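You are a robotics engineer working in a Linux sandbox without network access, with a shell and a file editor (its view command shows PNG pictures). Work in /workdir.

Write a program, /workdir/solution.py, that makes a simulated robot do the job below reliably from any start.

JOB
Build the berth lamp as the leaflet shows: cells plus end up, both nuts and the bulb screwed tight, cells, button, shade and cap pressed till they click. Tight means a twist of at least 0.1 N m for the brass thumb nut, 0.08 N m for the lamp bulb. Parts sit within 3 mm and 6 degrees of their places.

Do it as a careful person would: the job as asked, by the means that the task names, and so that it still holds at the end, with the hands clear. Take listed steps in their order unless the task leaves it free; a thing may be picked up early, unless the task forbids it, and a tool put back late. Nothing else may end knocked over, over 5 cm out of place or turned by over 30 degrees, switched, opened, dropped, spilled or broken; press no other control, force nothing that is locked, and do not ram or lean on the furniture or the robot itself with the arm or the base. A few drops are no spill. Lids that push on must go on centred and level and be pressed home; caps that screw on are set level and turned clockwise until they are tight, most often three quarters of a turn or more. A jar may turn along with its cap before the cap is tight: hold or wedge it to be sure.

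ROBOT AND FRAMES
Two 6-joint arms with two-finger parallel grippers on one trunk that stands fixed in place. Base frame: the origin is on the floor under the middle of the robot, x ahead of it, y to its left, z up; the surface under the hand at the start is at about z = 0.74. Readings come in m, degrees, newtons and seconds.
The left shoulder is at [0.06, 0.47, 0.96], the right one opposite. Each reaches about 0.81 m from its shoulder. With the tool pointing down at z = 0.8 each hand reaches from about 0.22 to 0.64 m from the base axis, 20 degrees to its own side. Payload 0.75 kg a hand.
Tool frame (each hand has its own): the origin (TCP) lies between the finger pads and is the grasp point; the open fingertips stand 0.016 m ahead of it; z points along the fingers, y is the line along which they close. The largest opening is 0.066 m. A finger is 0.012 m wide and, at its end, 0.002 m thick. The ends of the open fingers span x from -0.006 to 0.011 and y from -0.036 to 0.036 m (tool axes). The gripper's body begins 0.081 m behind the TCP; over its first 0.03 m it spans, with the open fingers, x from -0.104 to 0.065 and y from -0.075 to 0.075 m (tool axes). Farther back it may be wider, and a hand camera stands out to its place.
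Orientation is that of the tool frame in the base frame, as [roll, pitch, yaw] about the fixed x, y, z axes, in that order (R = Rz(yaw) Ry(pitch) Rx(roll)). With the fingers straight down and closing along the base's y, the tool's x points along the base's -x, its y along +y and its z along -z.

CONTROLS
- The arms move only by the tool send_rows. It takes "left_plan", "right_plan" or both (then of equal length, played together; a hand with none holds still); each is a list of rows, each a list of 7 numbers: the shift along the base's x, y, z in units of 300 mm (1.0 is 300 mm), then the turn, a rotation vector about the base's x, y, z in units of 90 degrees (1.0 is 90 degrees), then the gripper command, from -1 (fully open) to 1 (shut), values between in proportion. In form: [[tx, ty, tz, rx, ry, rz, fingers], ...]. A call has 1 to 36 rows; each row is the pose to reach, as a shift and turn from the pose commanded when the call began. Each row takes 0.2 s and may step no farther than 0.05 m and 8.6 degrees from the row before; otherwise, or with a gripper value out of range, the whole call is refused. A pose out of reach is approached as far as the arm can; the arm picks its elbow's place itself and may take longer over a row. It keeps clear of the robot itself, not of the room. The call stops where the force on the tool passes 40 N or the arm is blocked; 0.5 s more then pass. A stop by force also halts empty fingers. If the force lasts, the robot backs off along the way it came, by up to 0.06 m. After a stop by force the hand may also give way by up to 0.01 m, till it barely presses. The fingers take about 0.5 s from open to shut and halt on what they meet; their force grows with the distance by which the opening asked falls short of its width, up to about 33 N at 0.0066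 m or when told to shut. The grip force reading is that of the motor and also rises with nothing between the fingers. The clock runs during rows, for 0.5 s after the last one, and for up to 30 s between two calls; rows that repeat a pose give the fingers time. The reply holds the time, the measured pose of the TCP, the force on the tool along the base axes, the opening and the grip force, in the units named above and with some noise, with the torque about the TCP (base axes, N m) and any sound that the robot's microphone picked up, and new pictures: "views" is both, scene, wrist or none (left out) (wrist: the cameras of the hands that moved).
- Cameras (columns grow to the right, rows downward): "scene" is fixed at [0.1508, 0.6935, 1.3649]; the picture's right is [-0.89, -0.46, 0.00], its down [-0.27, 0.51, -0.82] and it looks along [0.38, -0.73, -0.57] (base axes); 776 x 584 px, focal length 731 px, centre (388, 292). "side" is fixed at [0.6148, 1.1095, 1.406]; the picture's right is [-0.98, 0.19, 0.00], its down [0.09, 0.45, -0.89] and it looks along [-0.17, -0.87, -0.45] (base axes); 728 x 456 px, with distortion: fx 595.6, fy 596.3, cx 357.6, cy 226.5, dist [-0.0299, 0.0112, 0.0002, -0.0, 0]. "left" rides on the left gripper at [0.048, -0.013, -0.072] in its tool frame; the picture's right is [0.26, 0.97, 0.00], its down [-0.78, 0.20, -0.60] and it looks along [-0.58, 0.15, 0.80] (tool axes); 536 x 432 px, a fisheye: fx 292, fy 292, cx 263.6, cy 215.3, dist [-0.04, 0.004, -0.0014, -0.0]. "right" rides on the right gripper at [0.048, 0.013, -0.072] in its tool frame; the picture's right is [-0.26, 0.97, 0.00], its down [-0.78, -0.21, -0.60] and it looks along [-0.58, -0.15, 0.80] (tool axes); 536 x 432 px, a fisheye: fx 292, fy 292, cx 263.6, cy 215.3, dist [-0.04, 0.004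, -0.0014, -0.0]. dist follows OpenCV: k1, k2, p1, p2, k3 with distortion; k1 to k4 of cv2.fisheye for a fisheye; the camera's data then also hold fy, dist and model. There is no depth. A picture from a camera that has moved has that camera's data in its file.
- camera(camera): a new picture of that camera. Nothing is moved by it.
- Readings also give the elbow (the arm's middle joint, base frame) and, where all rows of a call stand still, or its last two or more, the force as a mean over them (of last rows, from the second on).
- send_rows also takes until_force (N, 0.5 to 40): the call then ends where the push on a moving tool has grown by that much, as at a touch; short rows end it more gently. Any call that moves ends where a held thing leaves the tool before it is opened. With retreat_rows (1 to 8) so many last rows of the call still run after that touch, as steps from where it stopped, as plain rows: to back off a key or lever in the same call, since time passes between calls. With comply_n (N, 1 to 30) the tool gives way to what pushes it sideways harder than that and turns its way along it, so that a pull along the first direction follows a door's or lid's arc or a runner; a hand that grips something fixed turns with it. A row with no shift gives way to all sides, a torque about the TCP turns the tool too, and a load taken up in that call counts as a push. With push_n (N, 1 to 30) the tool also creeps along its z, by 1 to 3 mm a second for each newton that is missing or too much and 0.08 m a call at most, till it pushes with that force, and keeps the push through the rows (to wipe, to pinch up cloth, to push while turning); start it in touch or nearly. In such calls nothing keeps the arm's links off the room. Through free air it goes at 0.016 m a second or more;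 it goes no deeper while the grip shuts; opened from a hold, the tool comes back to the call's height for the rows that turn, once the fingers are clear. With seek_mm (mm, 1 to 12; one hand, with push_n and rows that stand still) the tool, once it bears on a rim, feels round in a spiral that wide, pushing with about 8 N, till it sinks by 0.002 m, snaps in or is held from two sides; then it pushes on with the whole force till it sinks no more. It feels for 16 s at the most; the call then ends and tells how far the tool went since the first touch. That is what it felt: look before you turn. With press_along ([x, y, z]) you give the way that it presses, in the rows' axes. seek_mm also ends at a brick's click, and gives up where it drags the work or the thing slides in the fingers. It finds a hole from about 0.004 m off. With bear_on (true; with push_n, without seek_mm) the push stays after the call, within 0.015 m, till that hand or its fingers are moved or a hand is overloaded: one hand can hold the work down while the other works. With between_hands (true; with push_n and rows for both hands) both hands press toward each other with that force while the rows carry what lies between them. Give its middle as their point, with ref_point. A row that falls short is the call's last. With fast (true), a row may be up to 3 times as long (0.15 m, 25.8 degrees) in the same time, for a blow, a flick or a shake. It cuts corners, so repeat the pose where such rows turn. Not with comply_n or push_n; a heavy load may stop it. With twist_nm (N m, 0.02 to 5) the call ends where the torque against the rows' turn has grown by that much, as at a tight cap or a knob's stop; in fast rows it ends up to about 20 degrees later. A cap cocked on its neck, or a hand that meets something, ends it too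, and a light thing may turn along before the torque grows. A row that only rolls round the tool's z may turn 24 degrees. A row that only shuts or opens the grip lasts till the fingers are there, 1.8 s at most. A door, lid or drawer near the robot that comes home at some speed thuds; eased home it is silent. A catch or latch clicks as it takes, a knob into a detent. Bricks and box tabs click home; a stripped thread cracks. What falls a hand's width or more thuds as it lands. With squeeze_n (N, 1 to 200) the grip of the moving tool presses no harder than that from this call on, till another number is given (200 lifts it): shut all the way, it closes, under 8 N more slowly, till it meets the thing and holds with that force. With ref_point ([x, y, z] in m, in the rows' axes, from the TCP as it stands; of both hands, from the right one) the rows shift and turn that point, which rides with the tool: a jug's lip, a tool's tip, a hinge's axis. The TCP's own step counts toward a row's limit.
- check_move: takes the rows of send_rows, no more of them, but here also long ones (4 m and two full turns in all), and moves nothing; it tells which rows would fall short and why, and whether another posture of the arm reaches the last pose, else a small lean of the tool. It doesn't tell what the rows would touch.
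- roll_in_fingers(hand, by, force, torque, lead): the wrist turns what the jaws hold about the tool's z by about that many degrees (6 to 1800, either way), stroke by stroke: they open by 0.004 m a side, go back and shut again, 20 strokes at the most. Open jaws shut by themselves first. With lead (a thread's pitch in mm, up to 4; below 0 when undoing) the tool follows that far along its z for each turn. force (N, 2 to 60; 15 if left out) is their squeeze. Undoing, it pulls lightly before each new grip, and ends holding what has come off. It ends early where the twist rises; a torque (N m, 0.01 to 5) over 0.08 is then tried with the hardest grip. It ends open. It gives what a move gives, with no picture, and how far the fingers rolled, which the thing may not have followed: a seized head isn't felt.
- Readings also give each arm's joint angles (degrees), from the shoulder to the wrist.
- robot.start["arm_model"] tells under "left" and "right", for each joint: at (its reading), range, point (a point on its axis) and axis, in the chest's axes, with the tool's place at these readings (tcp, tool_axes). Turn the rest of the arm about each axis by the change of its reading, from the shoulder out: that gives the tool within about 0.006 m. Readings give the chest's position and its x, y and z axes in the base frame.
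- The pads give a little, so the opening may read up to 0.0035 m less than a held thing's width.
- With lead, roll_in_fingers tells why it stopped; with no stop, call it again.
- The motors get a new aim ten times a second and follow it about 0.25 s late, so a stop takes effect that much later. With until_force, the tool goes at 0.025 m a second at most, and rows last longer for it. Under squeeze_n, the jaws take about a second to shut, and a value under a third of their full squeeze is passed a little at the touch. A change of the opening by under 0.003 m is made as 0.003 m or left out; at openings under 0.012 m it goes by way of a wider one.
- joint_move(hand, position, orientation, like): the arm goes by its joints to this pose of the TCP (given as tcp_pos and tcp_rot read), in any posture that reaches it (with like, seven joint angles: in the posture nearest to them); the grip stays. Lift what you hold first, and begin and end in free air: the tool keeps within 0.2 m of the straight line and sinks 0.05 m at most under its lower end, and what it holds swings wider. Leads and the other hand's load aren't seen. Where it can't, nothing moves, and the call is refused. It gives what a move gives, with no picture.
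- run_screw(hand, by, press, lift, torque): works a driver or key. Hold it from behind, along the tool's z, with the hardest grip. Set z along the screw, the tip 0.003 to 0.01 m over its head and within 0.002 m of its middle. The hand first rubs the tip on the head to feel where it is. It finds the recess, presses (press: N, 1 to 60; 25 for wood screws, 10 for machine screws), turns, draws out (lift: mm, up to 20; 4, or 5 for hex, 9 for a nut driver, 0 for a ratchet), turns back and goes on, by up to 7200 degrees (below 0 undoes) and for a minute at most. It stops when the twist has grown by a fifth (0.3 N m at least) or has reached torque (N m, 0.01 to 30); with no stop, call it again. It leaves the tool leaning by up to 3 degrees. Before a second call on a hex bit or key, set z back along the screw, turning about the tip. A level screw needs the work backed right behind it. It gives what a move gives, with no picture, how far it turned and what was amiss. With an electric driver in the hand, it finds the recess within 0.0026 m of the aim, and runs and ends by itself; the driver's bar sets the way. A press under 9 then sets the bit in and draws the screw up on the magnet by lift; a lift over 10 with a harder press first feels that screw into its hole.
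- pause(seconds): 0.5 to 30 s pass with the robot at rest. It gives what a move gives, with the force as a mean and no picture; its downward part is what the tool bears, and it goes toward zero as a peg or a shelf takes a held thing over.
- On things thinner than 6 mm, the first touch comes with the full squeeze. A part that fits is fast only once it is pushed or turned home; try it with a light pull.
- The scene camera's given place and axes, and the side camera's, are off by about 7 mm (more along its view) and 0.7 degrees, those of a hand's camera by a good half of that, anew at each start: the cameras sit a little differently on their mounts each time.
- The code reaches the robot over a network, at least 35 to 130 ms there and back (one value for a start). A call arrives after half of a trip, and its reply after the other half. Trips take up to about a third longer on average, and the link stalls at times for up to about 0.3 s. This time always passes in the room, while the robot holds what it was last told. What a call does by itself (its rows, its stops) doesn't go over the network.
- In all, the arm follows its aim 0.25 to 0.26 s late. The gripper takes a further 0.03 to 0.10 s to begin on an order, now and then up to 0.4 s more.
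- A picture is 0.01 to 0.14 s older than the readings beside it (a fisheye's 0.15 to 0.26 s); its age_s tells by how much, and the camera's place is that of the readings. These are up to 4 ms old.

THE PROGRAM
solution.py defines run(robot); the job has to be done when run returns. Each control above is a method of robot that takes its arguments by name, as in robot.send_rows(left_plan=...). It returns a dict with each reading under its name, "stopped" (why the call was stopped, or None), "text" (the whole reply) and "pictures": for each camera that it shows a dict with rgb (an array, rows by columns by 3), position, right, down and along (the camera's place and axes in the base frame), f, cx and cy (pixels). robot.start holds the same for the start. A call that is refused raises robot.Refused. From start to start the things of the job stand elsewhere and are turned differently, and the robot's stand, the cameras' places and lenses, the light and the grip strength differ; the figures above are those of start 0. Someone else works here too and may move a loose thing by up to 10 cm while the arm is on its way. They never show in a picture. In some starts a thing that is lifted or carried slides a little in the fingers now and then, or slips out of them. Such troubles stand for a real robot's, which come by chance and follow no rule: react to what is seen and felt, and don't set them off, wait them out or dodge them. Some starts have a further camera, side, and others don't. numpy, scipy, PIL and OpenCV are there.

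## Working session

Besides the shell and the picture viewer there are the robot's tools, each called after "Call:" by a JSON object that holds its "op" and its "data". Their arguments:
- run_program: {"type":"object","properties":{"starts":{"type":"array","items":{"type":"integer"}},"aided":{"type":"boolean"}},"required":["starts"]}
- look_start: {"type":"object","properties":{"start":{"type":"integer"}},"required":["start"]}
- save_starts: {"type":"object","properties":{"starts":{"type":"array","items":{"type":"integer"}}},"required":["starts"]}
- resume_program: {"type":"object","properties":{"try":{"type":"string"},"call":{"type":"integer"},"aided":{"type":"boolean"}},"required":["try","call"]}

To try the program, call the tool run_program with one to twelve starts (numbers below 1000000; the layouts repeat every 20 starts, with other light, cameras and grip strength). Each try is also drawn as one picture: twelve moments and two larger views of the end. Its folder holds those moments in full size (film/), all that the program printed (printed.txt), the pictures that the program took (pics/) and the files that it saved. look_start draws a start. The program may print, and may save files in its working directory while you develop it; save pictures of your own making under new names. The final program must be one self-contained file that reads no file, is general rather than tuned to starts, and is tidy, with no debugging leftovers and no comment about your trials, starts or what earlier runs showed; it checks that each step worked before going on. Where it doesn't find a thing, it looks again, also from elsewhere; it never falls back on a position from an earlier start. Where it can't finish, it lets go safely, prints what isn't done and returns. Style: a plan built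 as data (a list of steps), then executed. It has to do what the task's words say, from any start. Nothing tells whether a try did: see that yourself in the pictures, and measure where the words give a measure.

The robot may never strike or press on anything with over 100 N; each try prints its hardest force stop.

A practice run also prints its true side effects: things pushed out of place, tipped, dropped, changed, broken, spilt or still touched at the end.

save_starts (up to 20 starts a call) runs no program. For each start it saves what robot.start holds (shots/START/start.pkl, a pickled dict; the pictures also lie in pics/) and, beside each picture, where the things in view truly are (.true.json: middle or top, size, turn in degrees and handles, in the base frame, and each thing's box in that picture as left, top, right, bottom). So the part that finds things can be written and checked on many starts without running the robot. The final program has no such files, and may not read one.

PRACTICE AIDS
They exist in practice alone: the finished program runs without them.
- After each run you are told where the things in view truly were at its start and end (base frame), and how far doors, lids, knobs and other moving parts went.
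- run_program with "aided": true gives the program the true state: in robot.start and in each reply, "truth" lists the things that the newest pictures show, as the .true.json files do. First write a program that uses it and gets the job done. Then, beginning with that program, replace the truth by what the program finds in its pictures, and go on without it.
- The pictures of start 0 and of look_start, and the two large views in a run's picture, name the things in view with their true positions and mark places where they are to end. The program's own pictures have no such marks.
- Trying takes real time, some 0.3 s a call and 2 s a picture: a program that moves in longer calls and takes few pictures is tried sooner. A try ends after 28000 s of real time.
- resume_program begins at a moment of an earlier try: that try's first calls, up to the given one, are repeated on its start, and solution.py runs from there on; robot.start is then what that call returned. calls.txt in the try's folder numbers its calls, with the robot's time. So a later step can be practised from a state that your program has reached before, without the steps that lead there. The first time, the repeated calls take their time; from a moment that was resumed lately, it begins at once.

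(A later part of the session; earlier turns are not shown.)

```bash
cd /workdir; cat src/h_main.py
```

```text
# ---------------------------------------------------------------- building the lamp

class Step:
    """A part's place on its base (mm), and how it is made fast there.

    The heights are those of its lower end where it meets the mouth, where it is surely inside and where it is home.
    It is pressed till it clicks, or screwed to a twist (N m) on a thread of some pitch, or just laid on.
    The hand may slant to its axis by some degrees. One that covers the lamp hides it from the hand that holds it.
    """

    def __init__(self, name, kind, base, at, heights, click=False, twist=0, pitch=0,
                 squeeze=200, slant=0, covers=False):
        self.name, self.kind, self.base, self.at = name, kind, base, np.array([*at, 0]) * MM
        self.mouth, self.inside, self.home = np.array(heights) * MM
        self.click, self.twist, self.pitch, self.squeeze = click, twist, pitch * MM, squeeze
        self.slant, self.covers = slant, covers


PLAN = [Step('far cell', CELL, FOOT, WELLS[0], (26.2, 23.2, 8), click=True),
        Step('middle cell', CELL, FOOT, WELLS[1], (26.2, 23.2, 8), click=True),
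        Step('near cell', CELL, FOOT, WELLS[2], (26.2, 23.2, 8), click=True),
        Step('contact plate', PLATE, FOOT, (0, 0), (72.8, 61.5, 58.8), slant=25),
        Step('left nut', NUT, FOOT, POSTS[0], (72.8, 69.8, 61.6), twist=0.1, pitch=0.8),
        Step('right nut', NUT, FOOT, POSTS[1], (72.8, 69.8, 61.6), twist=0.1, pitch=0.8),
        Step('bulb', BULB, PLATE, (0, 0), (16.9, 13.9, 4.8), twist=0.08, pitch=2.5, squeeze=18),
        Step('button', BUTTON, FOOT, PIN, (28, 25, 17.5), click=True),
        Step('shade', SHADE, FOOT, (0, 0), (23.2, 20.8, 18), click=True, slant=20, covers=True),
        Step('cap', CAP, SHADE, (0, 0), (126, 123, 116), click=True, slant=20)]

ABOVE_BULB = 0.128
STROKE = 160 * DEG
TRIES = 10


class Builder(Handler):
    """Puts the parts on the lamp."""

    def __init__(self, robot):
        super().__init__(robot)
        self.placed = {}

    def site(self, step):
        """The frame along whose z the step's part goes in."""
        return self.all_of(step.base)[0].pose @ pose(step.at)

    def height(self, step, part):
        return apply(inverse(self.site(step)), part.place)[2]

    def seat(self, step, height):
        return self.site(step) @ pose(height * EZ)

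    def seats(self, step):
        return spun(self.seat(step, step.home), 24 if step.kind.is_round else 1)

    def take(self, step):
        """Takes a part with a grip that suits its step, after standing it up or bringing it nearer if need be."""
        for _ in range(5):
            part = self.find(step.kind)
            if part.tilt < 0.5:
                cost, grip, take, arm = self.best_move(part, grips_of(step.kind, step.slant), self.seats(step))
                if cost < 10:
                    self.pick(arm, part, grip, take)
                    return arm
            self.stage(part)
        raise Failed(f'the {step.kind.name} could not be taken upright')

    def watch(self, arm):
        """Looks where the part in hand is, also with the other hand's camera if that stands by."""
        self.check_load(arm)
        other = self.other(arm)
        if not other.parked:
            view, twin = self.look(other), Part(arm.held.kind, arm.held.pose)
            fit = Fit([view], [twin], {twin: spread(3, 1.5)}, self.others(other, arm.held), 3.0)
            if fit.roughly().finely(lenience=LENIENCE).share > 0.5:
                arm.held.pose, arm.in_hand = twin.pose, inverse(arm.tool) @ twin.pose

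    def insert(self, arm, step):
        """Brings the part in hand over its place and lets it sink in, all round, under a light push.

        A cover that catches on one side tips toward the other, so the next try aims a little that way.
        """
        part = arm.held
        seat = inverse(self.site(step)) @ self.plan_put(arm, self.seats(step), wound=bool(step.twist))
        tool_at = lambda z: self.site(step) @ shifted(seat, (z - step.home) * EZ) @ inverse(arm.in_hand)
        self.travel(arm, tool_at(ABOVE_BULB if step.covers else step.mouth + 0.015))
        if step.covers:
            self.stand_by(self.other(arm), apply(self.site(step), 0.03 * EZ))
        self.watch(arm)
        arm.go(tool_at(step.mouth + 4 * MM), 0.004)
        for _ in range(8):
            for _ in range(2):
                self.watch(arm)
                arm.take_aim(tool_at(step.mouth), arm.in_hand[:3, 3], 0.5, 1.0, 4 * MM, 6)
            self.sink(arm, step, tool_at)
            self.watch(arm)
            if self.height(step, part) + step.kind.rim * np.sin(part.tilt) < step.inside:
                return
            if step.covers:
                seat[:2, 3] = 0.5 * seat[:2, 3] + 0.9 * MM * unit(part.pose[:3, 2] @ self.site(step)[:3, :2])
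            arm.go(tool_at(step.mouth + 4 * MM), 0.003, free=False)
        raise Failed(f'the {step.name} did not go in')

    def sink(self, arm, step, tool_at):
        """Sets the part in hand on the mouth, feels for the way in, and lowers it till it stops."""
        point = arm.in_hand[:3, 3]
        mouth, height = apply(tool_at(step.mouth), point), lambda: self.height(step, arm.held)
        self.touched()
        for depth in np.array([1, 3, 5]) * MM:
            if height() > step.mouth + 1.5 * MM:
                arm.follow([arm.lowered(point, mouth[2] - depth)], free=False)
        for _ in itertools.islice(arm.comb(point, mouth), 4 if step.covers else None):
            if height() < max(step.mouth - 2.5 * MM, step.inside):
                break
        for _ in range(10):
            before = height()
            arm.go(tool_at(before - 5 * MM), 0.002, free=False)
            if height() > before - 1.2 * MM:
                break

    def let_go(self, arm, step):
        """Opens the fingers around a part that is in its place."""
        arm.held.pose = self.seat(step, self.height(step, arm.held))
        arm.release()
        arm.regain_aim()
        self.touched()

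    def bear_down(self, arm, point, forces):
        """Pushes harder and harder till it clicks."""
        for force in forces:
            if not arm.clicked:
                arm.push(-force * EZ, point)
        arm.relax()
        self.touched()

    def press(self, arm, step, part):
        """Presses the part home, with the fingertips on its top if it takes more than the grip can give."""
        if arm.held:
            self.bear_down(arm, arm.in_hand[:3, 3], (7, 11, 15))
            self.let_go(arm, step)
            self.withdraw(arm)
        if not arm.clicked:
            self.measure(arm, step, part, 2)
            level, opening = step.kind.top
            touch = hand_pose(apply(part.pose, level * EZ), azimuth(-arm.tool[:3, 0])) @ pose(-TIP)
            arm.go(shifted(touch, 0.012 * EZ))
            arm.open(opening)
            arm.land(shifted(touch, -MM * EZ), TIP, 0.7, 2)
            self.bear_down(arm, TIP, (10, 15, 20, 25, 30, 35))
            arm.go(shifted(touch, 0.02 * EZ), free=False)
        if not arm.clicked:
            raise Failed(f'the {step.name} did not click')

    def measure(self, arm, step, part, rise):
        """Looks how high a part stands in its place, which is known to about rise (mm), and whether it shows there."""
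        view, twin = self.look(arm), Part(part.kind, self.seat(step, self.height(step, part)))
        fit = Fit([view], [twin], {twin: spread([0.25, 0.25, rise], 0.7)}, self.others(arm, part), 3.0)
        seen = fit.finely((6, 4, 3, 2), LENIENCE).share > 0.45
        if seen:
            part.pose = self.seat(step, self.height(step, twin))
        return seen

    def stands(self, arm, step, part):
        """Whether a part shows in its place, from where the hand is or else from a better viewpoint."""
        here, seen = arm.tool, self.measure(arm, step, part, 3)
        if not seen:
            self.travel(arm, self.viewpoint(arm, part.middle, (0, 0, 0.05 + part.kind.reach)))
            seen = self.measure(arm, step, part, 3)
            self.travel(arm, here)
        return seen

    def regrip(self, arm, step, part, angle, offset):
        """Takes a part on its thread anew, with the wrist at an angle and the part's axis by offset off the wrist's."""
        arm.open(step.kind.width + 10 * MM)
        arm.unwind(angle)
        self.measure(arm, step, part, 1)
        point = np.array([offset, 0, TIP[2]])
        level = apply(part.pose, (step.kind.heights[0] - 2 * MM) * EZ)
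        T = hand_pose(level, azimuth(-arm.tool[:3, 0])) @ pose(-point)
        error = difference(arm.tool @ pose(point), T @ pose(point))
        if norm(error[:2]) > 0.7 * MM or abs(error[2]) > 2.5 * MM or norm(error[3:5]) > 1.5 * DEG:
            arm.land(shifted(T, -MM * EZ), point, 0.6, 1.2, 4 * MM)
        arm.shut_on(step.kind.width, step.name, step.squeeze)

    def run_down(self, arm, step, part, idle):
        """Turns a part by one long stroke, and tells whether it met its seat. idle gathers the torques on the way."""
        start, gap, seated = arm.q @ arm.roll, arm.gap, False
        for torque in arm.twist(STROKE - start, 20 * DEG, step.pitch, 1.5):
            seated = torque > np.median(idle) + 0.09 or arm.gap < gap - 0.8 * MM
            if seated:
                break
            idle.append(torque)
        arm.relax()
        if arm.held:
            self.let_go(arm, step)
        else:
            part.pose = part.pose @ pose(step.pitch * (start - arm.q @ arm.roll) / (2 * np.pi) * EZ)
            self.touched(1.0)
        return seated

    def tighten(self, arm, step, part):
        """Turns a seated part till the fingers slip on it, and gives the torque that is read then."""
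        self.regrip(arm, step, part, 0, 2.5 * MM)
        torques = sorted(arm.twist(42 * DEG, 7 * DEG, step.pitch, 4))
        arm.relax()
        self.touched(1.5)
        return np.mean(torques[-3:])

    def screw(self, arm, step, part):
        """Runs the part down stroke by stroke, and tightens it on its seat."""
        idle = [0.1]
        for _ in range(16):
            if not arm.held:
                self.regrip(arm, step, part, -STROKE, 1.0 * MM)
            tight = self.run_down(arm, step, part, idle) and self.tighten(arm, step, part) > np.mean(idle) + step.twist
            if tight and self.height(step, part) < step.home + 3 * MM:
                self.withdraw(arm)
                return
        raise Failed(f'the {step.name} did not get tight on its seat')

    def lay(self, arm, step, part):
        if arm.held:
            self.let_go(arm, step)
            self.withdraw(arm)
        if not self.stands(arm, step, part) or self.height(step, part) > step.home + 3 * MM:
            raise Failed(f'the {step.name} does not lie in its place')

    def mount(self, step):
        """Does what is left of a step: takes the part, puts it in and makes it fast."""
        arm, part = self.busy, self.placed.get(step.name)
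        if part and not self.stands(arm, step, part):
            self.parts.remove(self.placed.pop(step.name))
        if step.name not in self.placed:
            arm = self.take(step)
            part, arm.clicked = arm.held, False
            self.insert(arm, step)
            part.ride_on(self.all_of(step.base)[0])
            self.placed[step.name] = part
        fasten = self.press if step.click else self.screw if step.twist else self.lay
        fasten(arm, step, part)
        part.pose = self.seat(step, step.home)

    def attempt(self, name, action):
        """Tries an action till it works, freeing the hands after each mishap. Tells whether it worked."""
        for _ in range(TRIES):
            try:
                self.recover()
                action()
                return True
            except (Failed, self.robot.Refused, np.linalg.LinAlgError) as mishap:
                print(f'While {name}: {mishap}.')
                self.upset = True
        return False


def run(robot):
    builder = Builder(robot)
    tasks = [('finding the parts', builder.get_ready), ('bringing the foot within reach', builder.fetch_foot),
             *((f'fitting the {step.name}', functools.partial(builder.mount, step)) for step in PLAN)]
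    while tasks and builder.attempt(*tasks[0]):
        tasks.pop(0)
    builder.attempt('taking the hands away', builder.stand_clear)
    print('Not done: ' + ', '.join(name for name, _ in tasks) + '.' if tasks else 'The lamp is built.')
```

```bash
cd /workdir; cat src/f_plan.py src/g_skills.py
```

```text
# ---------------------------------------------------------------- room to move

FINGER_SKIN = {sign: np.vstack([solids[0].skin(9 * MM), solids[1].skin(30 * MM)]) for sign, solids in FINGERS.items()}
PALM_SKIN = skin(PALM, 24 * MM)
AMPLE = 0.02


def hand_pose(point, yaw=0.0, lean=0.0, toward=0.0):
    """The tool pointing down with its camera at azimuth yaw + 180, then leaning its fingers toward an azimuth."""
    return pose(point, about(2, toward) @ about(1, -lean) @ about(2, yaw - toward) @ about(1, np.pi))


def hand_skin(gap):
    """Points on the hand, and the margin that each should keep: the farther from the fingertips, the more."""
    points = np.vstack([*(FINGER_SKIN[sign] + sign * gap / 2 * EY for sign in FINGER_SKIN), PALM_SKIN])
    return points, 0.05 * (TIP[2] - points[:, 2])


def room(poses, points, margins, obstacles):
    """For each pose, how far these points stay from the obstacles beyond their margins, up to AMPLE.

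    The obstacles are bodies, each with the distance that is to be kept from it on top of that.
    """
    placed = (poses[:, None, :3, :3] @ points[..., None])[..., 0] + poses[:, None, :3, 3]
    least = np.full(placed.shape[:2], AMPLE)
    for body, berth in obstacles:
        distance = body.distance(placed.reshape(-1, 3), AMPLE + berth + margins.max()).reshape(least.shape)
        least = np.minimum(least, distance - margins - berth)
    return least.min(1)


def crowding(clearance):
    """A cost that grows as the room shrinks, and steeply once it is used up."""
    return np.exp(-np.maximum(clearance, 0) / (2 * MM)) + (np.minimum(clearance, 0) / (0.7 * MM)) ** 2


def lean_of(poses):
    return np.arccos(np.clip(-poses[..., 2, 2], -1, 1))


def awkwardness(poses):
    """A cost for leaning, the more where one finger is lower than the other."""
    return lean_of(poses) ** 2 + (poses[..., 2, 1] / 0.25) ** 2


class Choice:
    """Tool poses in an array with a cost each. The room around one is reckoned only when it would be the best."""

    def __init__(self, arm, poses, costs, clearance):
        self.poses, self.clearance = poses, clearance
        self.costs = costs + strain(arm.posture(poses)) + strain(arm.posture(shifted(poses, 0.04 * EZ))) / 2
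        self.costs[lean_of(poses) > 62 * DEG] = np.inf
        self.checked = ~np.isfinite(self.costs)

    def check(self, row):
        """Adds the crowding to the cheapest unchecked poses of a row; False if its best pose was checked already."""
        if self.checked[row, self.costs[row].argmin()]:
            return False
        columns = np.argsort(np.where(self.checked[row], np.inf, self.costs[row]))[:8]
        columns = columns[~self.checked[row, columns]]
        self.costs[row, columns] += crowding(self.clearance(row, self.poses[row, columns]))
        self.checked[row, columns] = True
        return True

    def best(self, row):
        return self.poses[row, self.costs[row].argmin()]


def cheapest(*choices):
    """The row whose best poses cost least together, and that cost."""
    while True:
        totals = sum(choice.costs.min(1) for choice in choices)
        row = totals.argmin()
        if not any(choice.check(row) for choice in choices):
            return row, totals[row]


class Grip:
    """A way to hold a part: the tool's pose in the part's frame."""

    def __init__(self, at, width, cost):
        self.pose, self.width, self.cost = at, width, cost
        self.opening = min(width + 10 * MM, FULL_GAP)


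def grips_of(kind, most_slant=175):
    """Grips across a part, at slants to its axis up to the given one; a small part may also be taken by its ends."""
    grips = []
    for (i, height), (j, depth) in itertools.product(enumerate(kind.heights), enumerate(kind.depths)):
        for slant in np.arange(-most_slant, most_slant + 1, 5) * DEG:
            middle = TIP if slant else TIP - 2 * MM * EX
            at = pose(height * EZ, about(1, np.pi + slant)) @ pose(depth * EZ - middle)
            grips.append(Grip(at, kind.width, 0.3 * i + 0.3 * j))
    if kind in (CELL, NUT, BUTTON) and most_slant >= 90:
        for sign in (1, -1):
            at = pose(kind.middle, about(0, sign * np.pi / 2)) @ pose(3.5 * MM * EZ - TIP)
            grips.append(Grip(at, kind.height, 1.0))
    return grips


def spun(T, count=24):
    """The pose turned about its own z in even steps, beginning with its x as upright as can be."""
    up = T[2, :3] if abs(T[2, 2]) < 0.9 else EX
    return T @ pose(rotation=about(2, azimuth(up) + np.arange(count) * 2 * np.pi / count))


class Mover(Bench):
    """Plans the hands' poses and the ways between them."""

    def __init__(self, robot):
        super().__init__(robot)
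        self.busy, self.vain = self.arms[0], []

    def staleness(self, poses):
        """A cost for poses like those from which looking or taking has failed, so that the next try differs."""
        cost = np.zeros(poses.shape[:-2])
        for T in self.vain:
            cosine = (np.einsum('...ij,ij->...', poses[..., :3, :3], T[:3, :3]) - 1) / 2
            cost += 3 * np.exp((cosine - 1) / 0.2 - np.sum((poses[..., :3, 3] - T[:3, 3]) ** 2, -1) / 0.06 ** 2)
        return cost

    def obstacles(self, arm, *apart):
        berths = {self.table: 0.3 * MM, self.board: 0.3 * MM, self.platform: 0.012}
        berths.update({body: 1.5 * MM for body in self.parts + self.clutter})
        return [(body, berths.get(body, 0.025)) for body in self.others(arm, *apart) + self.clutter]

    def clearance(self, arm, poses, gap, *apart, rise=0.0):
        """The room that the hand has at these poses, and on its way up from them."""
        obstacles = self.obstacles(arm, *apart)
        steps = np.arange(0, rise + 1e-6, 0.015)
        return np.min([room(shifted(poses, step * EZ), *hand_skin(gap), obstacles) for step in steps], 0)

    def park(self, arm):
        if not arm.parked:
            self.move(arm, hand_pose([0.28, 0.42 * arm.outward, 1.0]))
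            arm.parked = True

    def stand_clear(self):
        for arm in (self.other(self.busy), self.busy):
            self.park(arm)

    def travel(self, arm, T):
        """Goes to a pose, with the other arm out of the way."""
        self.park(self.other(arm))
        self.busy, arm.parked = arm, False
        self.move(arm, T)

    def stand_by(self, arm, point):
        """Brings an arm to where its camera sees the other one work at a point."""
        arm.parked = False
        self.move(arm, self.viewpoint(arm, point, (-0.17, 0, 0.1)))

    def move(self, arm, T):
        """Goes straight up till there is room, across by the joints as high as it takes, and down to a pose."""
        points, margins = hand_skin(arm.gap)
        if arm.held:
            points = np.vstack([points, apply(arm.in_hand, arm.held.kind.skin)])
            margins = np.r_[margins, np.zeros(len(arm.held.kind.skin))]
        obstacles = self.obstacles(arm)
        space = lambda postures: np.minimum(room(arm.calibration.tool(postures), points, margins, obstacles), 0.015)

        def way_up(start):
            postures = arm.posture(shifted(start, np.arange(12)[:, None] * 0.01 * EZ))
            return postures[:1 + np.argmax(space(postures) - np.isinf(strain(postures)))]

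        arm.regain_aim()
        up, down, ways = way_up(arm.tool), way_up(T)[::-1], []
        for rise in np.array([0, 4, 8, 14, 22, 32]) * DEG:
            corners, way = [up[-1], up[-1] - rise * LIFT, down[0] - rise * LIFT, down[0]], [up[-1]]
            for a, b in zip(corners, corners[1:]):
                count = int(np.ceil(np.abs((b - a) / [3.5, 3, 4, 7, 7, 7.5]).max() / DEG))
                way += [a + (b - a) * k / count for k in range(1, count + 1)] + [b] * int(rise > 0)
            least = space(np.linspace(way[:-1], way[1:], 4, endpoint=False).reshape(-1, 6)).min() if way[1:] else AMPLE
            ways.append((least, way))
            if least > space(np.array([up[-1], down[0]])).min() - 3 * MM:
                break
        arm.follow([*up[1:], *max(ways, key=lambda way: way[0])[1], *down[:-1], down[-1]])

    def viewpoint(self, arm, point, spot, along=None, lowest=0.0):
        """A pose that has a point at a spot of the tool's frame, seen aslant from above and, if given, along a line."""
        angles = np.arange(0, 360, 20) * DEG
        yaw, lean, toward = (a.ravel() for a in np.meshgrid(angles, np.array([0, 15, 30, 42]) * DEG, angles))
        poses = hand_pose(point, yaw, lean, toward) @ pose(-np.asarray(spot, float))
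        sight = unit(point - (poses @ arm.calibration.mount())[:, :3, 3])
        costs = (8 * (sight[:, 2] + 0.85)) ** 2 + lean + np.where(poses[:, 2, 3] < lowest, np.inf, 0)
        costs += 0.2 * np.abs(arm.posture(poses) - arm.q).max(1)
        costs -= 0.3 * sight @ unit((self.board.place - point) * [1, 1, 0])
        if along is not None:
            costs += 6 * (sight @ np.cross(EZ, along)) ** 2
        costs += self.staleness(poses)
        choice = Choice(arm, poses[None], costs[None], lambda _, some: self.clearance(arm, some, FULL_GAP) - 0.01)
        if cheapest(choice)[1] > 30:
            raise Failed(f'the {arm.side} hand has no room to look from')
        return choice.best(0)

    def plan_move(self, arm, part, grips, goals, costs=0.0):
        """The best grip to take a part to one of these poses: its cost, the grip, and the tool's pose to take it."""
        holds = np.array([grip.pose for grip in grips])[:, None]
        spins = spun(part.pose, 72 if part.kind.is_round else 24)
        takes = spins @ holds
        clearance = lambda row, poses: self.clearance(arm, poses, grips[row].opening, part, rise=0.03)
        take_costs = np.array([[grip.cost] for grip in grips]) + awkwardness(takes) + self.staleness(takes)
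        if part.kind.is_round:
            puts = goals @ holds
        else:
            puts = goals @ (inverse(part.pose) @ takes).reshape(-1, 1, 4, 4)
            takes, take_costs = takes.reshape(-1, 1, 4, 4), take_costs.reshape(-1, 1)
            grips = np.repeat(grips, len(spins))
        take = Choice(arm, takes, take_costs, clearance)
        put = Choice(arm, puts, costs + awkwardness(puts), clearance)
        row, cost = cheapest(take, put)
        return cost, grips[row], take.best(row)

    def plan_put(self, arm, goals, costs=0.0, wound=False):
        """The best of these poses for the part in hand; if wound, one that leaves a long turn to the wrist."""
        puts = (goals @ inverse(arm.in_hand))[None]
        costs = costs + wound * (arm.posture(puts) @ arm.roll + np.pi)
        put = Choice(arm, puts, costs + awkwardness(puts),
                     lambda _, poses: self.clearance(arm, poses, arm.gap + 10 * MM, rise=0.03))
        if np.isinf(cheapest(put)[1]):
            raise Failed(f'the {arm.held.kind.name} cannot be brought to its place with this grip')
        return put.best(0) @ arm.in_hand


# ---------------------------------------------------------------- handling loose parts

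HOLDER, TAB, TAB_WIDTH = np.array([0, 0, 22.6]) * MM, np.array([-68, 0, 8]) * MM, 35 * MM
LAMP_PLACES = np.array([(0.333, y, TABLE_Z) for y in np.arange(-0.015, 0.04, 0.002)])
SPOTS = np.array([(x, y * side, TABLE_Z) for x in (0.28, 0.32, 0.36) for y in np.arange(0.15, 0.37, 0.035)
                  for side in (1, -1)])
SURVEY = [(-0.08, 0.18), (-0.08, -0.18), (-0.17, 0.05), (-0.17, -0.05), (-0.1, 0.33), (-0.1, -0.33), (0.08, 0.25),
          (0.08, -0.25), (-0.25, 0.22), (-0.25, -0.22), (0.06, 0.04), (0.06, -0.04), (-0.25, 0.42), (-0.25, -0.42)]


def foot_grip(point, at):
    """The tool's pose to hold the foot at a point of it; the farther the foot stands, the more the hand leans."""
    lean = np.interp(at[0, 3], [LAMP_PLACES[0, 0], 0.5], [12 * DEG, 42 * DEG])
    return at @ hand_pose(point, 0, lean) @ pose(-TIP)


class Handler(Mover):
    """Finds loose parts, takes them and sets them down."""

    def __init__(self, robot):
        super().__init__(robot)
        self.upset = False

    def arm_for(self, point):
        return self.arms[int(point[1] < 0)]

    def get_ready(self):
        """Finds the board with the first camera that shows it, then the hands' cameras, then the parts."""
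        for camera in ('scene', 'side', 'left', 'right'):
            if not self.board and camera in self.robot.start['pictures']:
                self.find_board(View(self.robot.camera(camera=camera)['pictures'][camera]))
        self.stand_clear()
        if not self.board:
            raise Failed('the parts board was not found')
        for arm in self.arms:
            self.find_mount(arm)
        for k, target in enumerate(SURVEY):
            if k < 4 or self.missing():
                self.survey(self.board.place + [*target, 0])

    def survey(self, point):
        """Looks over the table around a point."""
        arm = self.arm_for(point)
        self.travel(arm, self.viewpoint(arm, point, (-0.17, 0, 0.15), lowest=0.92))
        arm.open(FULL_GAP)
        self.take_stock(self.look(arm))

    def take_stock(self, view):
        self.check_known(view)
        self.find_missing(view)

    def find(self, kind):
        """A loose part of this kind, looked at closely."""
        targets = [self.board.place + [*target, 0] for target in SURVEY]
        for _ in range(len(SURVEY) + 6):
            parts = [part for part in self.loose() if part.kind is kind]
            if parts:
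                part = min(parts, key=lambda part: (part.tilt > 0.3, norm(part.place - self.foot.place)))
                if self.inspect(part):
                    return part
                targets.insert(0, part.place)
            if targets:
                self.survey(targets.pop(0))
        raise Failed(f'no {kind.name} was found')

    def inspect(self, part):
        """Looks closely at a part, if need be from a second side. Tells whether it is there, and else forgets it."""
        arm, kind = self.arm_for(part.middle), part.kind
        along = None if np.sin(part.tilt) < 0.7 else part.pose[:3, 2]
        if along is not None and kind in (CELL, BULB):
            along = np.cross(EZ, along)
        for _ in range(2):
            self.travel(arm, self.viewpoint(arm, part.middle, (0, 0, 0.05 + kind.reach), along))
            arm.open(FULL_GAP)
            view = self.look(arm)
            if kind is FOOT and view.shows_lamp:
                return True
            self.touched(3 * (kind is FOOT))
            found = self.identify(kind, Evidence(view, self.others(arm, part)), view.project(part.heart), part)
            if found:
                part.move_to(found.pose)
                part.seen_from = found.seen_from
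                break
            self.vain.append(arm.tool)
        else:
            self.parts.remove(part)
        self.take_stock(view)
        return part in self.parts

    def best_move(self, part, grips, goals, costs=0.0):
        """The cost, the grip, the tool's pose and the arm for taking a part to one of these poses."""
        arms = [arm for arm in self.arms if part.middle[1] * arm.outward > -0.12]
        return min(((*self.plan_move(arm, part, grips, goals, costs), arm) for arm in arms), key=lambda move: move[0])

    def pick(self, arm, part, grip, take):
        """Takes a part, and lifts it a little."""
        self.vain.append(take)
        if part.kind.is_round:
            part.pose = take @ inverse(grip.pose)
        hold = inverse(part.pose) @ take
        top = apply(part.pose, part.kind.skin)[:, 2].max()
        along_fingers = EZ - take[2, 1] * take[:3, 1]
        above = along_fingers / along_fingers[2] * max(top - apply(take, TIP)[2] + 0.012, 0.025)
        self.travel(arm, shifted(take, above))
        arm.open(grip.opening)
        if not self.confirm(part, self.look(arm)):
            raise Failed(f'the {part.kind.name} is no longer where it was')
        arm.go(shifted(part.pose @ hold, above))
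        arm.land(part.pose @ hold, TIP, 1.0, 2.0)
        if (apply(arm.tool, TIP) - apply(part.pose @ hold, TIP))[2] > 5 * MM:
            raise Failed(f'the hand met something above the {part.kind.name}')
        arm.shut_on(grip.width, part.kind.name)
        arm.hold(part)
        arm.go(shifted(arm.tool, 0.03 * EZ), 0.006, free=False)
        self.check_load(arm)
        self.vain.pop()

    def check_load(self, arm):
        """Looks how the part sits in the fingers: as it was taken, unless another pose suits the picture better."""
        view = self.look(arm)
        fit, in_hand = self.fit_load(view, arm.as_taken, 0.5, 1)
        for shift, angle, enough in ((2, 6, 0.8), (5, 20, 0.6)):
            if fit.share < enough:
                wider, slid = self.fit_load(view, arm.in_hand, shift, angle)
                if wider.share > max(fit.share + 0.08, 0.45):
                    fit, in_hand, arm.as_taken = wider, slid, slid
        if fit.share > 0.4:
            arm.in_hand = in_hand
        arm.held.pose = arm.tool @ arm.in_hand

    def withdraw(self, arm, play=10 * MM):
        arm.release(play)
        arm.go(arm.tool @ pose(-0.012 * EZ), 0.006, free=False)
        arm.go(shifted(arm.tool, 0.025 * EZ), free=False)

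    def free_spots(self, part):
        """The nearest places on the table with room around them, and a cost for each."""
        others = [other for other in self.parts if other is not part]
        gaps = np.min([np.linalg.norm((SPOTS - other.middle)[:, :2], axis=1) - other.kind.reach for other in others], 0)
        costs = 4 * np.linalg.norm(SPOTS - part.middle, axis=1) + 4 * np.abs(np.abs(SPOTS[:, 1]) - 0.22)
        costs += (np.minimum(gaps - part.kind.reach - 0.04, 0) / 0.015) ** 2
        best = np.argsort(costs)[:4]
        return SPOTS[best], costs[best]

    def resting_places(self, part):
        """Poses on the table that bring a part nearer to standing within easy reach, and a cost for each."""
        kind, goals, costs = part.kind, [], []
        for spot, cost in zip(*self.free_spots(part)):
            outward = azimuth(spot - self.arm_for(spot).chain.shoulder)
            goals += list(spun(kind.resting(np.eye(3), *spot), 12))
            costs += [cost] * 12
            for way in (np.arange(-2, 3) * 40 * DEG if kind.tumbles and part.tilt > 1 else []):
                goals += list(spun(kind.resting(about(2, outward + way) @ about(1, np.pi / 2), *spot), 4))
                costs += [cost + 8 + abs(way)] * 4
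        return np.array(goals), np.array(costs)

    def stage(self, part):
        """Stands a part on a free place within easy reach, or lays it so that the next grip can."""
        grips = grips_of(part.kind, 175 if part.kind.tumbles else 45)
        cost, grip, take, arm = self.best_move(part, grips, *self.resting_places(part))
        if cost > 60:
            raise Failed(f'there is no room to take the {part.kind.name}')
        self.pick(arm, part, grip, take)
        self.set_down(arm)

    def set_down(self, arm):
        """Sets the part in hand on a free place; where it cannot be made to rest there, as it lies in the fingers."""
        part = arm.held
        goals, costs = self.resting_places(part)
        as_held = [part.kind.resting(spin @ part.pose[:3, :3], *spot) for spot in self.free_spots(part)[0]
                   for spin in about(2, np.arange(12) * 30 * DEG)]
        goal = self.plan_put(arm, np.vstack([goals, as_held]), np.r_[costs, np.full(len(as_held), 80)])
        self.travel(arm, shifted(goal, 0.02 * EZ) @ inverse(arm.in_hand))
        self.check_load(arm)
        arm.land(shifted(goal, -2 * MM * EZ) @ inverse(arm.in_hand), arm.in_hand[:3, 3], 3.0, 1.5, 7 * MM)
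        part.pose, part.seen_from = shifted(goal, (part.place - goal[:3, 3]) * [1, 1, 0]), np.inf
        self.withdraw(arm, 14 * MM)

    def recover(self):
        """After a mishap, sets down a loose part that the hand holds, or else draws the hand back."""
        if self.upset:
            self.touched(1.5)
            if self.busy.held and not self.busy.held.carrier:
                self.set_down(self.busy)
            else:
                self.busy.release()
                self.busy.regain_aim()
                self.withdraw(self.busy)
            self.upset = False

    def lamp_place(self):
        """Where the left elbow is as much bent over the right post as the right one is over the bulb."""
        elbows = [arm.posture(hand_pose(LAMP_PLACES + offset))[:, 2]
                  for arm, offset in zip(self.arms, ([0, -0.04, 0.095], [0, 0, 0.115]))]
        return LAMP_PLACES[np.minimum(*elbows).argmax()]

    def in_the_way(self, part, place):
        """Whether a part lies near the foot's way to a place."""
        way = np.linspace(self.foot.place, place - 0.048 * EX, 20)
        return np.linalg.norm((way - part.middle)[:, :2], axis=1).min() < 0.08 + part.kind.reach

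    def fetch_foot(self):
        """Brings the heavy foot to where both hands reach it from above; by its tab while its holder is too far."""
        foot, place = self.find(FOOT), self.lamp_place()
        for _ in range(12):
            part = next((part for part in self.loose() if part.kind.tumbles and self.in_the_way(part, place)), None)
            if part and self.inspect(part) and self.in_the_way(part, place):
                self.stage(part)
        if min(strain(arm.posture(foot_grip(HOLDER, foot.pose))) for arm in self.arms) > 0.7:
            self.draw_foot(TAB, TAB_WIDTH, foot.place - 0.06 * EX)
        self.draw_foot(HOLDER, FOOT.width, place)

    def draw_foot(self, point, width, place):
        """Grips the foot at a point of it, slides it to a place and looks whether it is there."""
        foot, grasp = self.foot, functools.partial(foot_grip, point)
        arm = min(self.arms, key=lambda arm: strain(arm.posture(grasp(foot.pose))))
        self.travel(arm, shifted(grasp(foot.pose), 0.065 * EZ))
        arm.open(width + 10 * MM)
        for height in (0.03, 0.012):
            if not self.look(arm).shows_lamp:
                raise Failed('the lamp foot is no longer where it was')
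            arm.go(shifted(grasp(foot.pose), height * EZ))
        arm.land(grasp(foot.pose), TIP, 1.5, 2.0)
        arm.shut_on(width, FOOT.name)
        self.slide_foot(arm, place - 6 * MM * EX, grasp)
        self.withdraw(arm)
        arm.go(shifted(arm.tool, 0.04 * EZ))
        if not self.look(arm).shows_lamp or norm((foot.place - place)[:2]) > 0.014:
            raise Failed('the lamp foot did not come along')

    def slide_foot(self, arm, place, grasp):
        """Slides the gripped foot to a place, pulling as hard as it takes."""
        pull, self.foot_doubt = 3.0, sliding(5, 5)
        where = lambda: apply(arm.tool, TIP) - apply(grasp(pose()), TIP)
        for _ in range(25):
            here = where()
            way = (place - here) * [1, 1, 0]
            self.foot.pose = pose(np.r_[here[:2], self.floor(here)])
            if norm(way) < 0.007 or arm.gap < FOOT.width / 2:
                break
            step = unit(way) * min(norm(way), 0.02)
            there = np.r_[(here + step)[:2], self.floor(here + step + 0.03 * EX)]
            more = arm.exerting(pull * unit(way) + 2 * EZ, TIP)
            aims = [aim + more for aim in arm.aims(arm.line(grasp(pose(there)), 0.005))[0]]
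            arm.send(aims + aims[-1:])
            gained = (where() - here) @ unit(way)
            pull = np.clip(pull + (norm(step) - gained) / (4 * MM), 0, 18)
        arm.follow([arm.q], free=False)
```

```bash
cd /workdir; cat src/d_arm.py
```

```text
# ---------------------------------------------------------------- arms

class Failed(Exception):
    """A step did not work this time."""


UPPER_ARM, ELBOW_OFFSET = np.hypot(0.05955, 0.3), np.arctan2(0.05955, 0.3)
FOREARM, HAND_LENGTH = 0.3, 0.19974
STIFFNESS = np.array([139, 230, 375, 49, 120, 15])
LIFT = np.eye(6)[1]
FULL_GAP = 0.066
RESOLUTION = np.repeat([0.1 * MM, 0.01 * DEG], 3)
COMB = np.interp(np.arange(20), [0, 3, 10, 19], [0, 1.5, -2, 2.5]) * MM


def stated_pose(position, angles):
    return pose(position, Rotation.from_euler('xyz', angles, degrees=True).as_matrix())


def gravity_load(q):
    """The torque of the arm's weight on each joint."""
    _, lift, elbow, roll, bend, _ = np.moveaxis(q, -1, 0)
    sine, cosine = np.sin(lift + elbow), np.cos(lift + elbow)
    at_elbow = 4.2 * sine + 0.9 * (np.cos(bend) * sine + np.sin(bend) * np.cos(roll) * cosine)
    return np.stack([0 * lift, 6.7 * np.sin(lift + ELBOW_OFFSET) + at_elbow, at_elbow,
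                     -0.9 * np.sin(bend) * np.sin(roll) * sine,
                     0.9 * (np.sin(bend) * cosine + np.cos(bend) * np.cos(roll) * sine), 0 * lift], -1)


class Chain:
    """An arm's geometry as its motors read it."""

    def __init__(self, shoulder):
        self.shoulder = np.asarray(shoulder, float)
        self.signs = np.where([1, 0, 0, 1, 0, 1], -np.sign(shoulder[1]), 1)

    def forward(self, q):
        a = np.moveaxis(q * self.signs, -1, 0)
        base = about(2, a[0])
        upper, fore = base @ about(1, a[1] + ELBOW_OFFSET), base @ about(1, a[1] + a[2])
        hand = fore @ about(2, a[3]) @ about(1, a[4]) @ about(2, a[5])
        return pose(self.shoulder + (UPPER_ARM * upper + FOREARM * fore + HAND_LENGTH * hand)[..., 2], hand)

    def backward(self, T):
        """The posture for a tool pose; out of reach, the arm is stretched."""
        x, y, z = np.moveaxis(T[..., :3, 3] - HAND_LENGTH * T[..., :3, 2] - self.shoulder, -1, 0)
        cosine = (x * x + y * y + z * z - UPPER_ARM ** 2 - FOREARM ** 2) / (2 * UPPER_ARM * FOREARM)
        elbow, swing = np.arccos(np.clip(cosine, -1, 1)), np.arctan2(y, x)
        lift = np.arctan2(np.hypot(x, y), z) - np.arctan2(FOREARM * np.sin(elbow), UPPER_ARM + FOREARM * np.cos(elbow))
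        M = np.swapaxes(about(2, swing) @ about(1, lift + elbow), -1, -2) @ T[..., :3, :3]
        return self.signs * np.stack([swing, lift - ELBOW_OFFSET, elbow + ELBOW_OFFSET,
                                      np.arctan2(M[..., 1, 2], M[..., 0, 2]), np.arccos(np.clip(M[..., 2, 2], -1, 1)),
                                      np.arctan2(M[..., 2, 1], -M[..., 2, 0])], -1)

    def rates(self, q, point=(0, 0, 0)):
        """How a point of the tool shifts, and how the tool turns, as each joint turns."""
        poses = self.forward(q + 1e-6 * np.eye(7, 6, -1)) @ pose(point)
        return np.array([difference(T, poses[0]) for T in poses[1:]]).T / 1e-6


def strain(q):
    """A cost of postures that grows toward the joints' limits and the arm's dead points."""
    low, high = np.array([[-100, -60, 30, -115, 16, -168], [130, 67.5, 150, 115, 120, 168]]) * DEG
    margin = np.minimum(q - low, high - q) / (np.array([20, 12, 25, 70, 30, 60]) * DEG)
    return np.where(margin.min(-1) < 0, np.inf, (np.maximum(1 - margin, 0) ** 2).sum(-1))


class Calibration:
    """A Kalman filter that learns from the hand camera's fitted poses where the tool truly is."""

    OFFSET, SAG, BASE, MOUNT, LOCAL = (slice(6 * k, 6 * k + 6) for k in range(5))
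    ROUGHNESS = spread(0.5, 0.12)

    def __init__(self, chain, mount, mount_covariance):
        self.chain, self.first_mount = chain, mount
        self.state = np.zeros(30)
        self.covariance = block_diag(np.diag((np.array([0.7, 0.7, 0.7, 2.5, 2.5, 2.5]) * DEG) ** 2),
                                     np.diag((np.array([0, 0.06, 0.12, 0.6, 0.6, 0]) * DEG) ** 2),
                                     spread([15, 15, 8], [0.3, 0.3, 1.2]), mount_covariance, self.ROUGHNESS)
        self.last = None

    def base(self, state):
        middle = pose([0.45, 0, TABLE_Z])
        return nudged(middle, state[self.BASE]) @ inverse(middle)

    def tool(self, q, state=None):
        state = self.state if state is None else state
        true = q + state[self.OFFSET] + state[self.SAG] * gravity_load(q)
        return nudged(self.base(state) @ self.chain.forward(true), state[self.LOCAL])

    def mount(self, state=None):
        return nudged(self.first_mount, (self.state if state is None else state)[self.MOUNT])

    def posture(self, T):
        true = self.chain.backward(inverse(self.base(self.state)) @ nudged(T, -self.state[self.LOCAL]))
        q = true - self.state[self.OFFSET]
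        return q - self.state[self.SAG] * gravity_load(q)

    def forget(self, kept):
        fade = np.ones(len(self.state))
        fade[self.LOCAL] = kept
        self.state, self.covariance = self.state * fade, self.covariance * np.outer(fade, fade)
        self.covariance[self.LOCAL, self.LOCAL] += (1 - kept ** 2) * self.ROUGHNESS

    def expect(self, q):
        """The camera's pose in this posture, and its covariance."""
        if self.last is not None:
            self.forget(0.97 * np.exp(-norm(q - self.last)))
        poses = [self.tool(q, s) @ self.mount(s) for s in self.state + 1e-6 * np.eye(31, 30, -1)]
        self.last, self.expected = q, poses[0]
        self.rates = np.array([difference(T, poses[0]) for T in poses[1:]]).T / 1e-6
        return poses[0], self.rates @ self.covariance @ self.rates.T

    def learn(self, camera, covariance):
        prior = self.rates @ self.covariance @ self.rates.T
        gain = self.covariance @ self.rates.T @ np.linalg.inv(prior)
        self.state = self.state + gain @ difference(camera, self.expected)
        self.covariance = self.covariance - gain @ (prior - covariance) @ gain.T


class Friction:
    """The joints sag, and stick till their aim leads them by some angle. This learns by how much."""

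    SAG = np.array([0, 0.18, 0.06, 0.1, 0.1, 0]) * DEG
    SCATTER = np.array([0.07, 0.17, 0.2, 0.1, 0.18, 0.12]) * DEG

    def __init__(self):
        self.state = np.array([[0, lead] for lead in (0.16, 1.17, 0.43, 0.16, 0.25, 0.2)]) * DEG
        self.covariance = np.array([np.diag([0.2 * DEG, 0.3 * lead]) ** 2 for lead in self.state[:, 1]])

    def aim(self, q, directions=0):
        bias, lead = self.state.T
        return q - self.SAG * gravity_load(q) + bias + directions * lead

    def learn(self, aim, q, directions):
        """Takes where the joints stopped under this aim, coming from these directions."""
        surprise = aim - self.aim(q, directions)
        for j in np.flatnonzero(directions):
            rate, P = np.array([1, directions[j]]), self.covariance[j]
            variance = rate @ P @ rate + self.SCATTER[j] ** 2
            gain = P @ rate / max(variance, surprise[j] ** 2 / 4)
            self.state[j] += gain * surprise[j]
            self.covariance[j] = P - np.outer(gain, rate @ P) + np.diag([0.3, 0.15]) ** 2 * self.SCATTER[j] ** 2


class Arm:
    """Moves one arm to true poses."""

    def __init__(self, robot, side):
        self.robot, self.side = robot, side
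        self.chain = Chain(np.add(robot.start['arm_model'][side]['point'][1], robot.start['chest position']).round(3))
        self.friction, self.clicked = Friction(), False
        self.read(robot.start)
        mount = inverse(self.chain.forward(self.q)) @ View(robot.start['pictures'][side]).pose
        self.calibration = Calibration(self.chain, mount, spread(3.5, 0.35))
        self.lose_aim()
        self.grip = -1.0
        self.held = self.in_hand = self.as_taken = self.grey = None
        self.roll = np.eye(6)[5] * self.chain.signs
        self.outward, self.parked, self.held_gap = np.sign(self.chain.shoulder[1]), False, 0.0

    def read(self, reply):
        self.reply = reply
        reading = lambda name: np.array(reply[f'{self.side}_{name}'], float)
        q = np.delete(reading('joint angles'), 2) * DEG
        T = stated_pose(reading('tcp_pos'), reading('tcp_rot'))
        weights = 1 / np.repeat([0.1 * MM, 0.05 * DEG], 3)
        rows = np.vstack([self.chain.rates(q) * weights[:, None], np.eye(6) / (0.04 * DEG)])
        self.q = q + np.linalg.lstsq(rows, np.r_[weights * difference(T, self.chain.forward(q)), np.zeros(6)], None)[0]
        self.gap = float(reading('finger_gap'))
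        self.clicked |= 'snap' in (reply.get('heard') or '')

    @property
    def tool(self):
        return self.calibration.tool(self.q)

    def posture(self, T):
        return self.calibration.posture(T)

    def call(self, control, **arguments):
        self.read(getattr(self.robot, control)(**arguments))
        if self.held:
            self.held.pose = self.tool @ self.in_hand
            if self.gap < 0.6 * self.held_gap:
                lost, self.held = self.held, None
                lost.fall()
                self.lose_aim()
                raise Failed(f'the {lost.kind.name} slipped out of the fingers')
        return self.reply

    def lose_aim(self):
        """After a call that has moved the aim by itself."""
        self.aim, self.aim_known = self.friction.aim(self.q), False
        self.commanded = self.chain.forward(self.aim)

    def regain_aim(self):
        """Gives the motors a known aim again, where the arm stands."""
        if not self.aim_known:
            self.lose_aim()
            position = self.commanded[:3, 3].round(4)
            angles = Rotation.from_matrix(self.commanded[:3, :3]).as_euler('xyz', degrees=True).round(1)
            self.call('joint_move', hand=self.side, position=position.tolist(), orientation=angles.tolist(),
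                      like=np.insert(self.aim / DEG, 2, 0).tolist())
            self.commanded, self.aim_known = stated_pose(position, angles), True

    def send(self, aims, **options):
        """Plays these joint aims, one a row, with more rows where a step is too long. Tells whether all were played.

        The robot rounds each row, so the commanded pose is kept by the rounded rows lest the two drift apart.
        """
        steps = []
        for before, aim in zip([self.aim, *aims], aims):
            step = difference(self.chain.forward(aim), self.chain.forward(before))
            turning = norm(step[3:]) / 8 if np.any(aim[:5] != before[:5]) else abs(aim[5] - before[5]) / 20
            count = int(max(norm(step[:3]) / 0.046, turning / DEG)) + 1
            steps += [before + (aim - before) * k / count for k in range(1, count + 1)]
        for first in range(0, len(steps), 36):
            batch = np.array(steps[first:first + 36])
            rows = np.rint([difference(T, self.commanded) / RESOLUTION for T in self.chain.forward(batch)]) * RESOLUTION
            plan = [[*(row / np.repeat([0.3, 90 * DEG], 3)).tolist(), float(self.grip)] for row in rows]
            self.call('send_rows', **{f'{self.side}_plan': plan}, views='none', **options)
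            self.aim, self.commanded = batch[-1], nudged(self.commanded, rows[-1])
            if self.reply['stopped'] or 'out of reach' in self.reply['text']:
                self.lose_aim()
                return False
        return True

    def aims(self, postures):
        """The aims that lead each moving joint through these postures, and the joints' last directions."""
        directions, turned, aims = np.zeros(6), self.q, []
        for q in postures:
            moving = np.abs(q - turned) > 0.02 * DEG
            directions, turned = np.where(moving, np.sign(q - turned), directions), np.where(moving, q, turned)
            aims.append(self.friction.aim(q, directions))
        return aims, directions

    def follow(self, postures, free=True):
        """Goes through these postures and lets the joints rest; in free air that teaches their friction."""
        before = self.q
        aims, directions = self.aims(postures)
        if not self.send(aims + aims[-1:] * 2 + [self.friction.aim(postures[-1])]):
            raise Failed(f'the {self.side} arm was stopped on its way')
        if free and self.aim_known:
            moved = (self.q - before) * directions > 0.05 * DEG
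            self.friction.learn(aims[-1], self.q, directions * (moved | (np.abs(postures[-1] - before) > 0.5 * DEG)))

    def line(self, T, pace):
        """The postures along the straight way to T, pace metres apart."""
        start = self.tool
        step = difference(T, start)
        count = int(max(norm(step[:3]) / pace, norm(step[3:]) / (6 * DEG))) + 1
        return list(self.posture(np.array([nudged(start, step * k / count) for k in range(1, count + 1)])))

    def go(self, T, pace=0.015, free=True):
        self.follow(self.line(T, pace), free)

    def exerting(self, force, point):
        """What the aim needs more for a point of the tool to exert this force."""
        return self.chain.rates(self.q, point)[:3].T @ force / STIFFNESS

    def push(self, force, point):
        """Pushes with a point of the tool, gradually and without leaving the place."""
        way = np.linalg.solve(self.chain.rates(self.q, point), np.r_[unit(force), 0, 0, 0])
        aim = self.friction.aim(self.q, np.tanh(2 * way)) + self.exerting(force, point)
        self.send([self.aim + (aim - self.aim) * min(k / 4, 1) for k in range(1, 7)])

    def bearing(self, push, point):
        """The aim at which the shoulder is about to sink, and a point of the tool bears down with that push."""
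        return self.friction.aim(self.q, LIFT) + self.exerting(-push * EZ, point)

    def comb(self, point, middle, reach=1.8 * MM, push=3.0):
        """Bears down, and slides a point of the tool to and fro about a middle, line by line. Yields after each line.

        The wrist alone does that: along the lines by its bend, which is stiff, and across them by its roll.
        """
        wrist = np.eye(6)[3:5]
        start, rates = self.bearing(push, point), self.chain.rates(self.q, point)[:2] @ wrist.T
        turned, rows = np.zeros(2), [start] * 3
        for k, (line, last) in enumerate(zip(COMB, [-1, *COMB])):
            if not self.send(rows):
                raise Failed(f'the {self.side} hand was stopped while feeling for a hole')
            yield
            directions = np.array([np.sign(line - last), (-1) ** k])
            error = np.linalg.solve(rates, (middle - apply(self.tool, point))[:2])
            turned += error + np.array([line, directions[1] * reach]) / np.linalg.norm(rates, axis=0)
            aim = start + (turned + directions * self.friction.state[3:5, 1]) @ wrist
            rows = [*np.linspace(self.aim, aim, 8)[1:], aim]

    def twist(self, angle, pace, pitch, push):
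        """Turns the last joint alone, clockwise and by steps, while the shoulder bears down and follows a thread.

        Yields the torque that the motor reads after each step.
        """
        start, way = self.bearing(push, TIP), self.roll - LIFT * pitch / (2 * np.pi) / self.chain.rates(self.q)[2, 1]
        for turned in np.arange(pace, angle + DEG, pace):
            if not self.send([start + way * turned] * 3):
                raise Failed(f'the {self.side} hand was stopped while screwing')
            yield -self.chain.forward(self.q)[:3, 2] @ self.reply[f'{self.side}_torque']

    def unwind(self, angle):
        """Turns the last joint alone to an angle, counted clockwise."""
        self.send([self.aim + self.roll * (angle - self.aim @ self.roll)] * 3)

    def relax(self):
        self.send([self.friction.aim(self.q)] * 2)

    def lowered(self, point, z):
        """The posture in which the shoulder alone has brought a point of the tool to the height z."""
        q = self.q
        for _ in range(3):
            q = q + LIFT * (z - apply(self.calibration.tool(q), point)[2]) / self.chain.rates(q, point)[2, 1]
        return q

    def take_aim(self, T, point, slack, tilt, height, tries=12):
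        """Hovers so that lowering the shoulder alone would bring a point of the tool to its place at pose T.

        Sticking joints move by jumps, so each try turns only those that are worth the risk.
        Tells whether that came within slack (mm) and tilt (degrees).
        """
        goal, scale = T @ pose(point), np.array([slack, slack, 0.2, tilt, tilt, tilt]) * np.repeat([MM, DEG], 3)
        for attempt in range(tries + 1):
            landing = self.lowered(point, goal[2, 3])
            error = difference(goal, self.calibration.tool(landing) @ pose(point)) / scale
            if max(norm(error[:2]), norm(error[3:5]), abs(error[5])) < 1 or attempt == tries:
                return attempt < tries
            rates = self.chain.rates(landing, point) / scale[:, None]
            rates = rates - np.outer(rates[:, 1], rates[2] / rates[2, 1])
            risks = 0.5 * ((rates * Friction.SCATTER) ** 2).sum(0) + 0.05
            options = []
            for chosen in list(itertools.product((0, 1), (0,), *[(0, 1)] * 4))[1:]:
                used = rates * chosen
                step = np.linalg.solve(used.T @ used + np.eye(6) / (4 * DEG) ** 2, used.T @ error)
                options.append((norm(error - rates @ step) ** 2 + risks @ chosen, step))
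            q = self.q + min(options, key=lambda option: option[0])[1]
            too_high = apply(self.calibration.tool(q), point)[2] - goal[2, 3] - height
            if abs(too_high) > 0.3 * height:
                q = q - LIFT * too_high / self.chain.rates(q, point)[2, 1]
            self.follow([q])

    def land(self, T, point, slack, tilt, height=5 * MM):
        """Comes down from above to a pose, as exactly as slack (mm) at a point of the tool and tilt (degrees) ask."""
        self.go(shifted(T, height * EZ), 0.008)
        self.take_aim(T, point, slack, tilt, height)
        self.follow([self.lowered(point, apply(T, point)[2])], free=False)

    def open(self, gap):
        grip, self.held = 1 - 2 * min(gap, FULL_GAP) / FULL_GAP, None
        if abs(grip - self.grip) > 0.1:
            self.grip = grip
            self.send([self.aim] * 2)

    def release(self, play=10 * MM):
        """Opens the fingers by a little, if they are shut."""
        if self.grip == 1:
            self.open(self.gap + play)

    def shut_on(self, width, name, squeeze=200):
        self.grip = 1.0
        self.send([self.aim], squeeze_n=squeeze)
        if not -4 * MM < self.gap - width < 2.5 * MM:
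            raise Failed(f'the fingers missed the {name}')

    def hold(self, part):
        """The fingers have shut on the part, and so have drawn its middle to theirs."""
        self.held, self.in_hand, self.held_gap = part, inverse(self.tool) @ part.pose, self.gap
        self.in_hand[1, 3] -= apply(self.in_hand, part.kind.middle)[1]
        self.as_taken = self.in_hand
```

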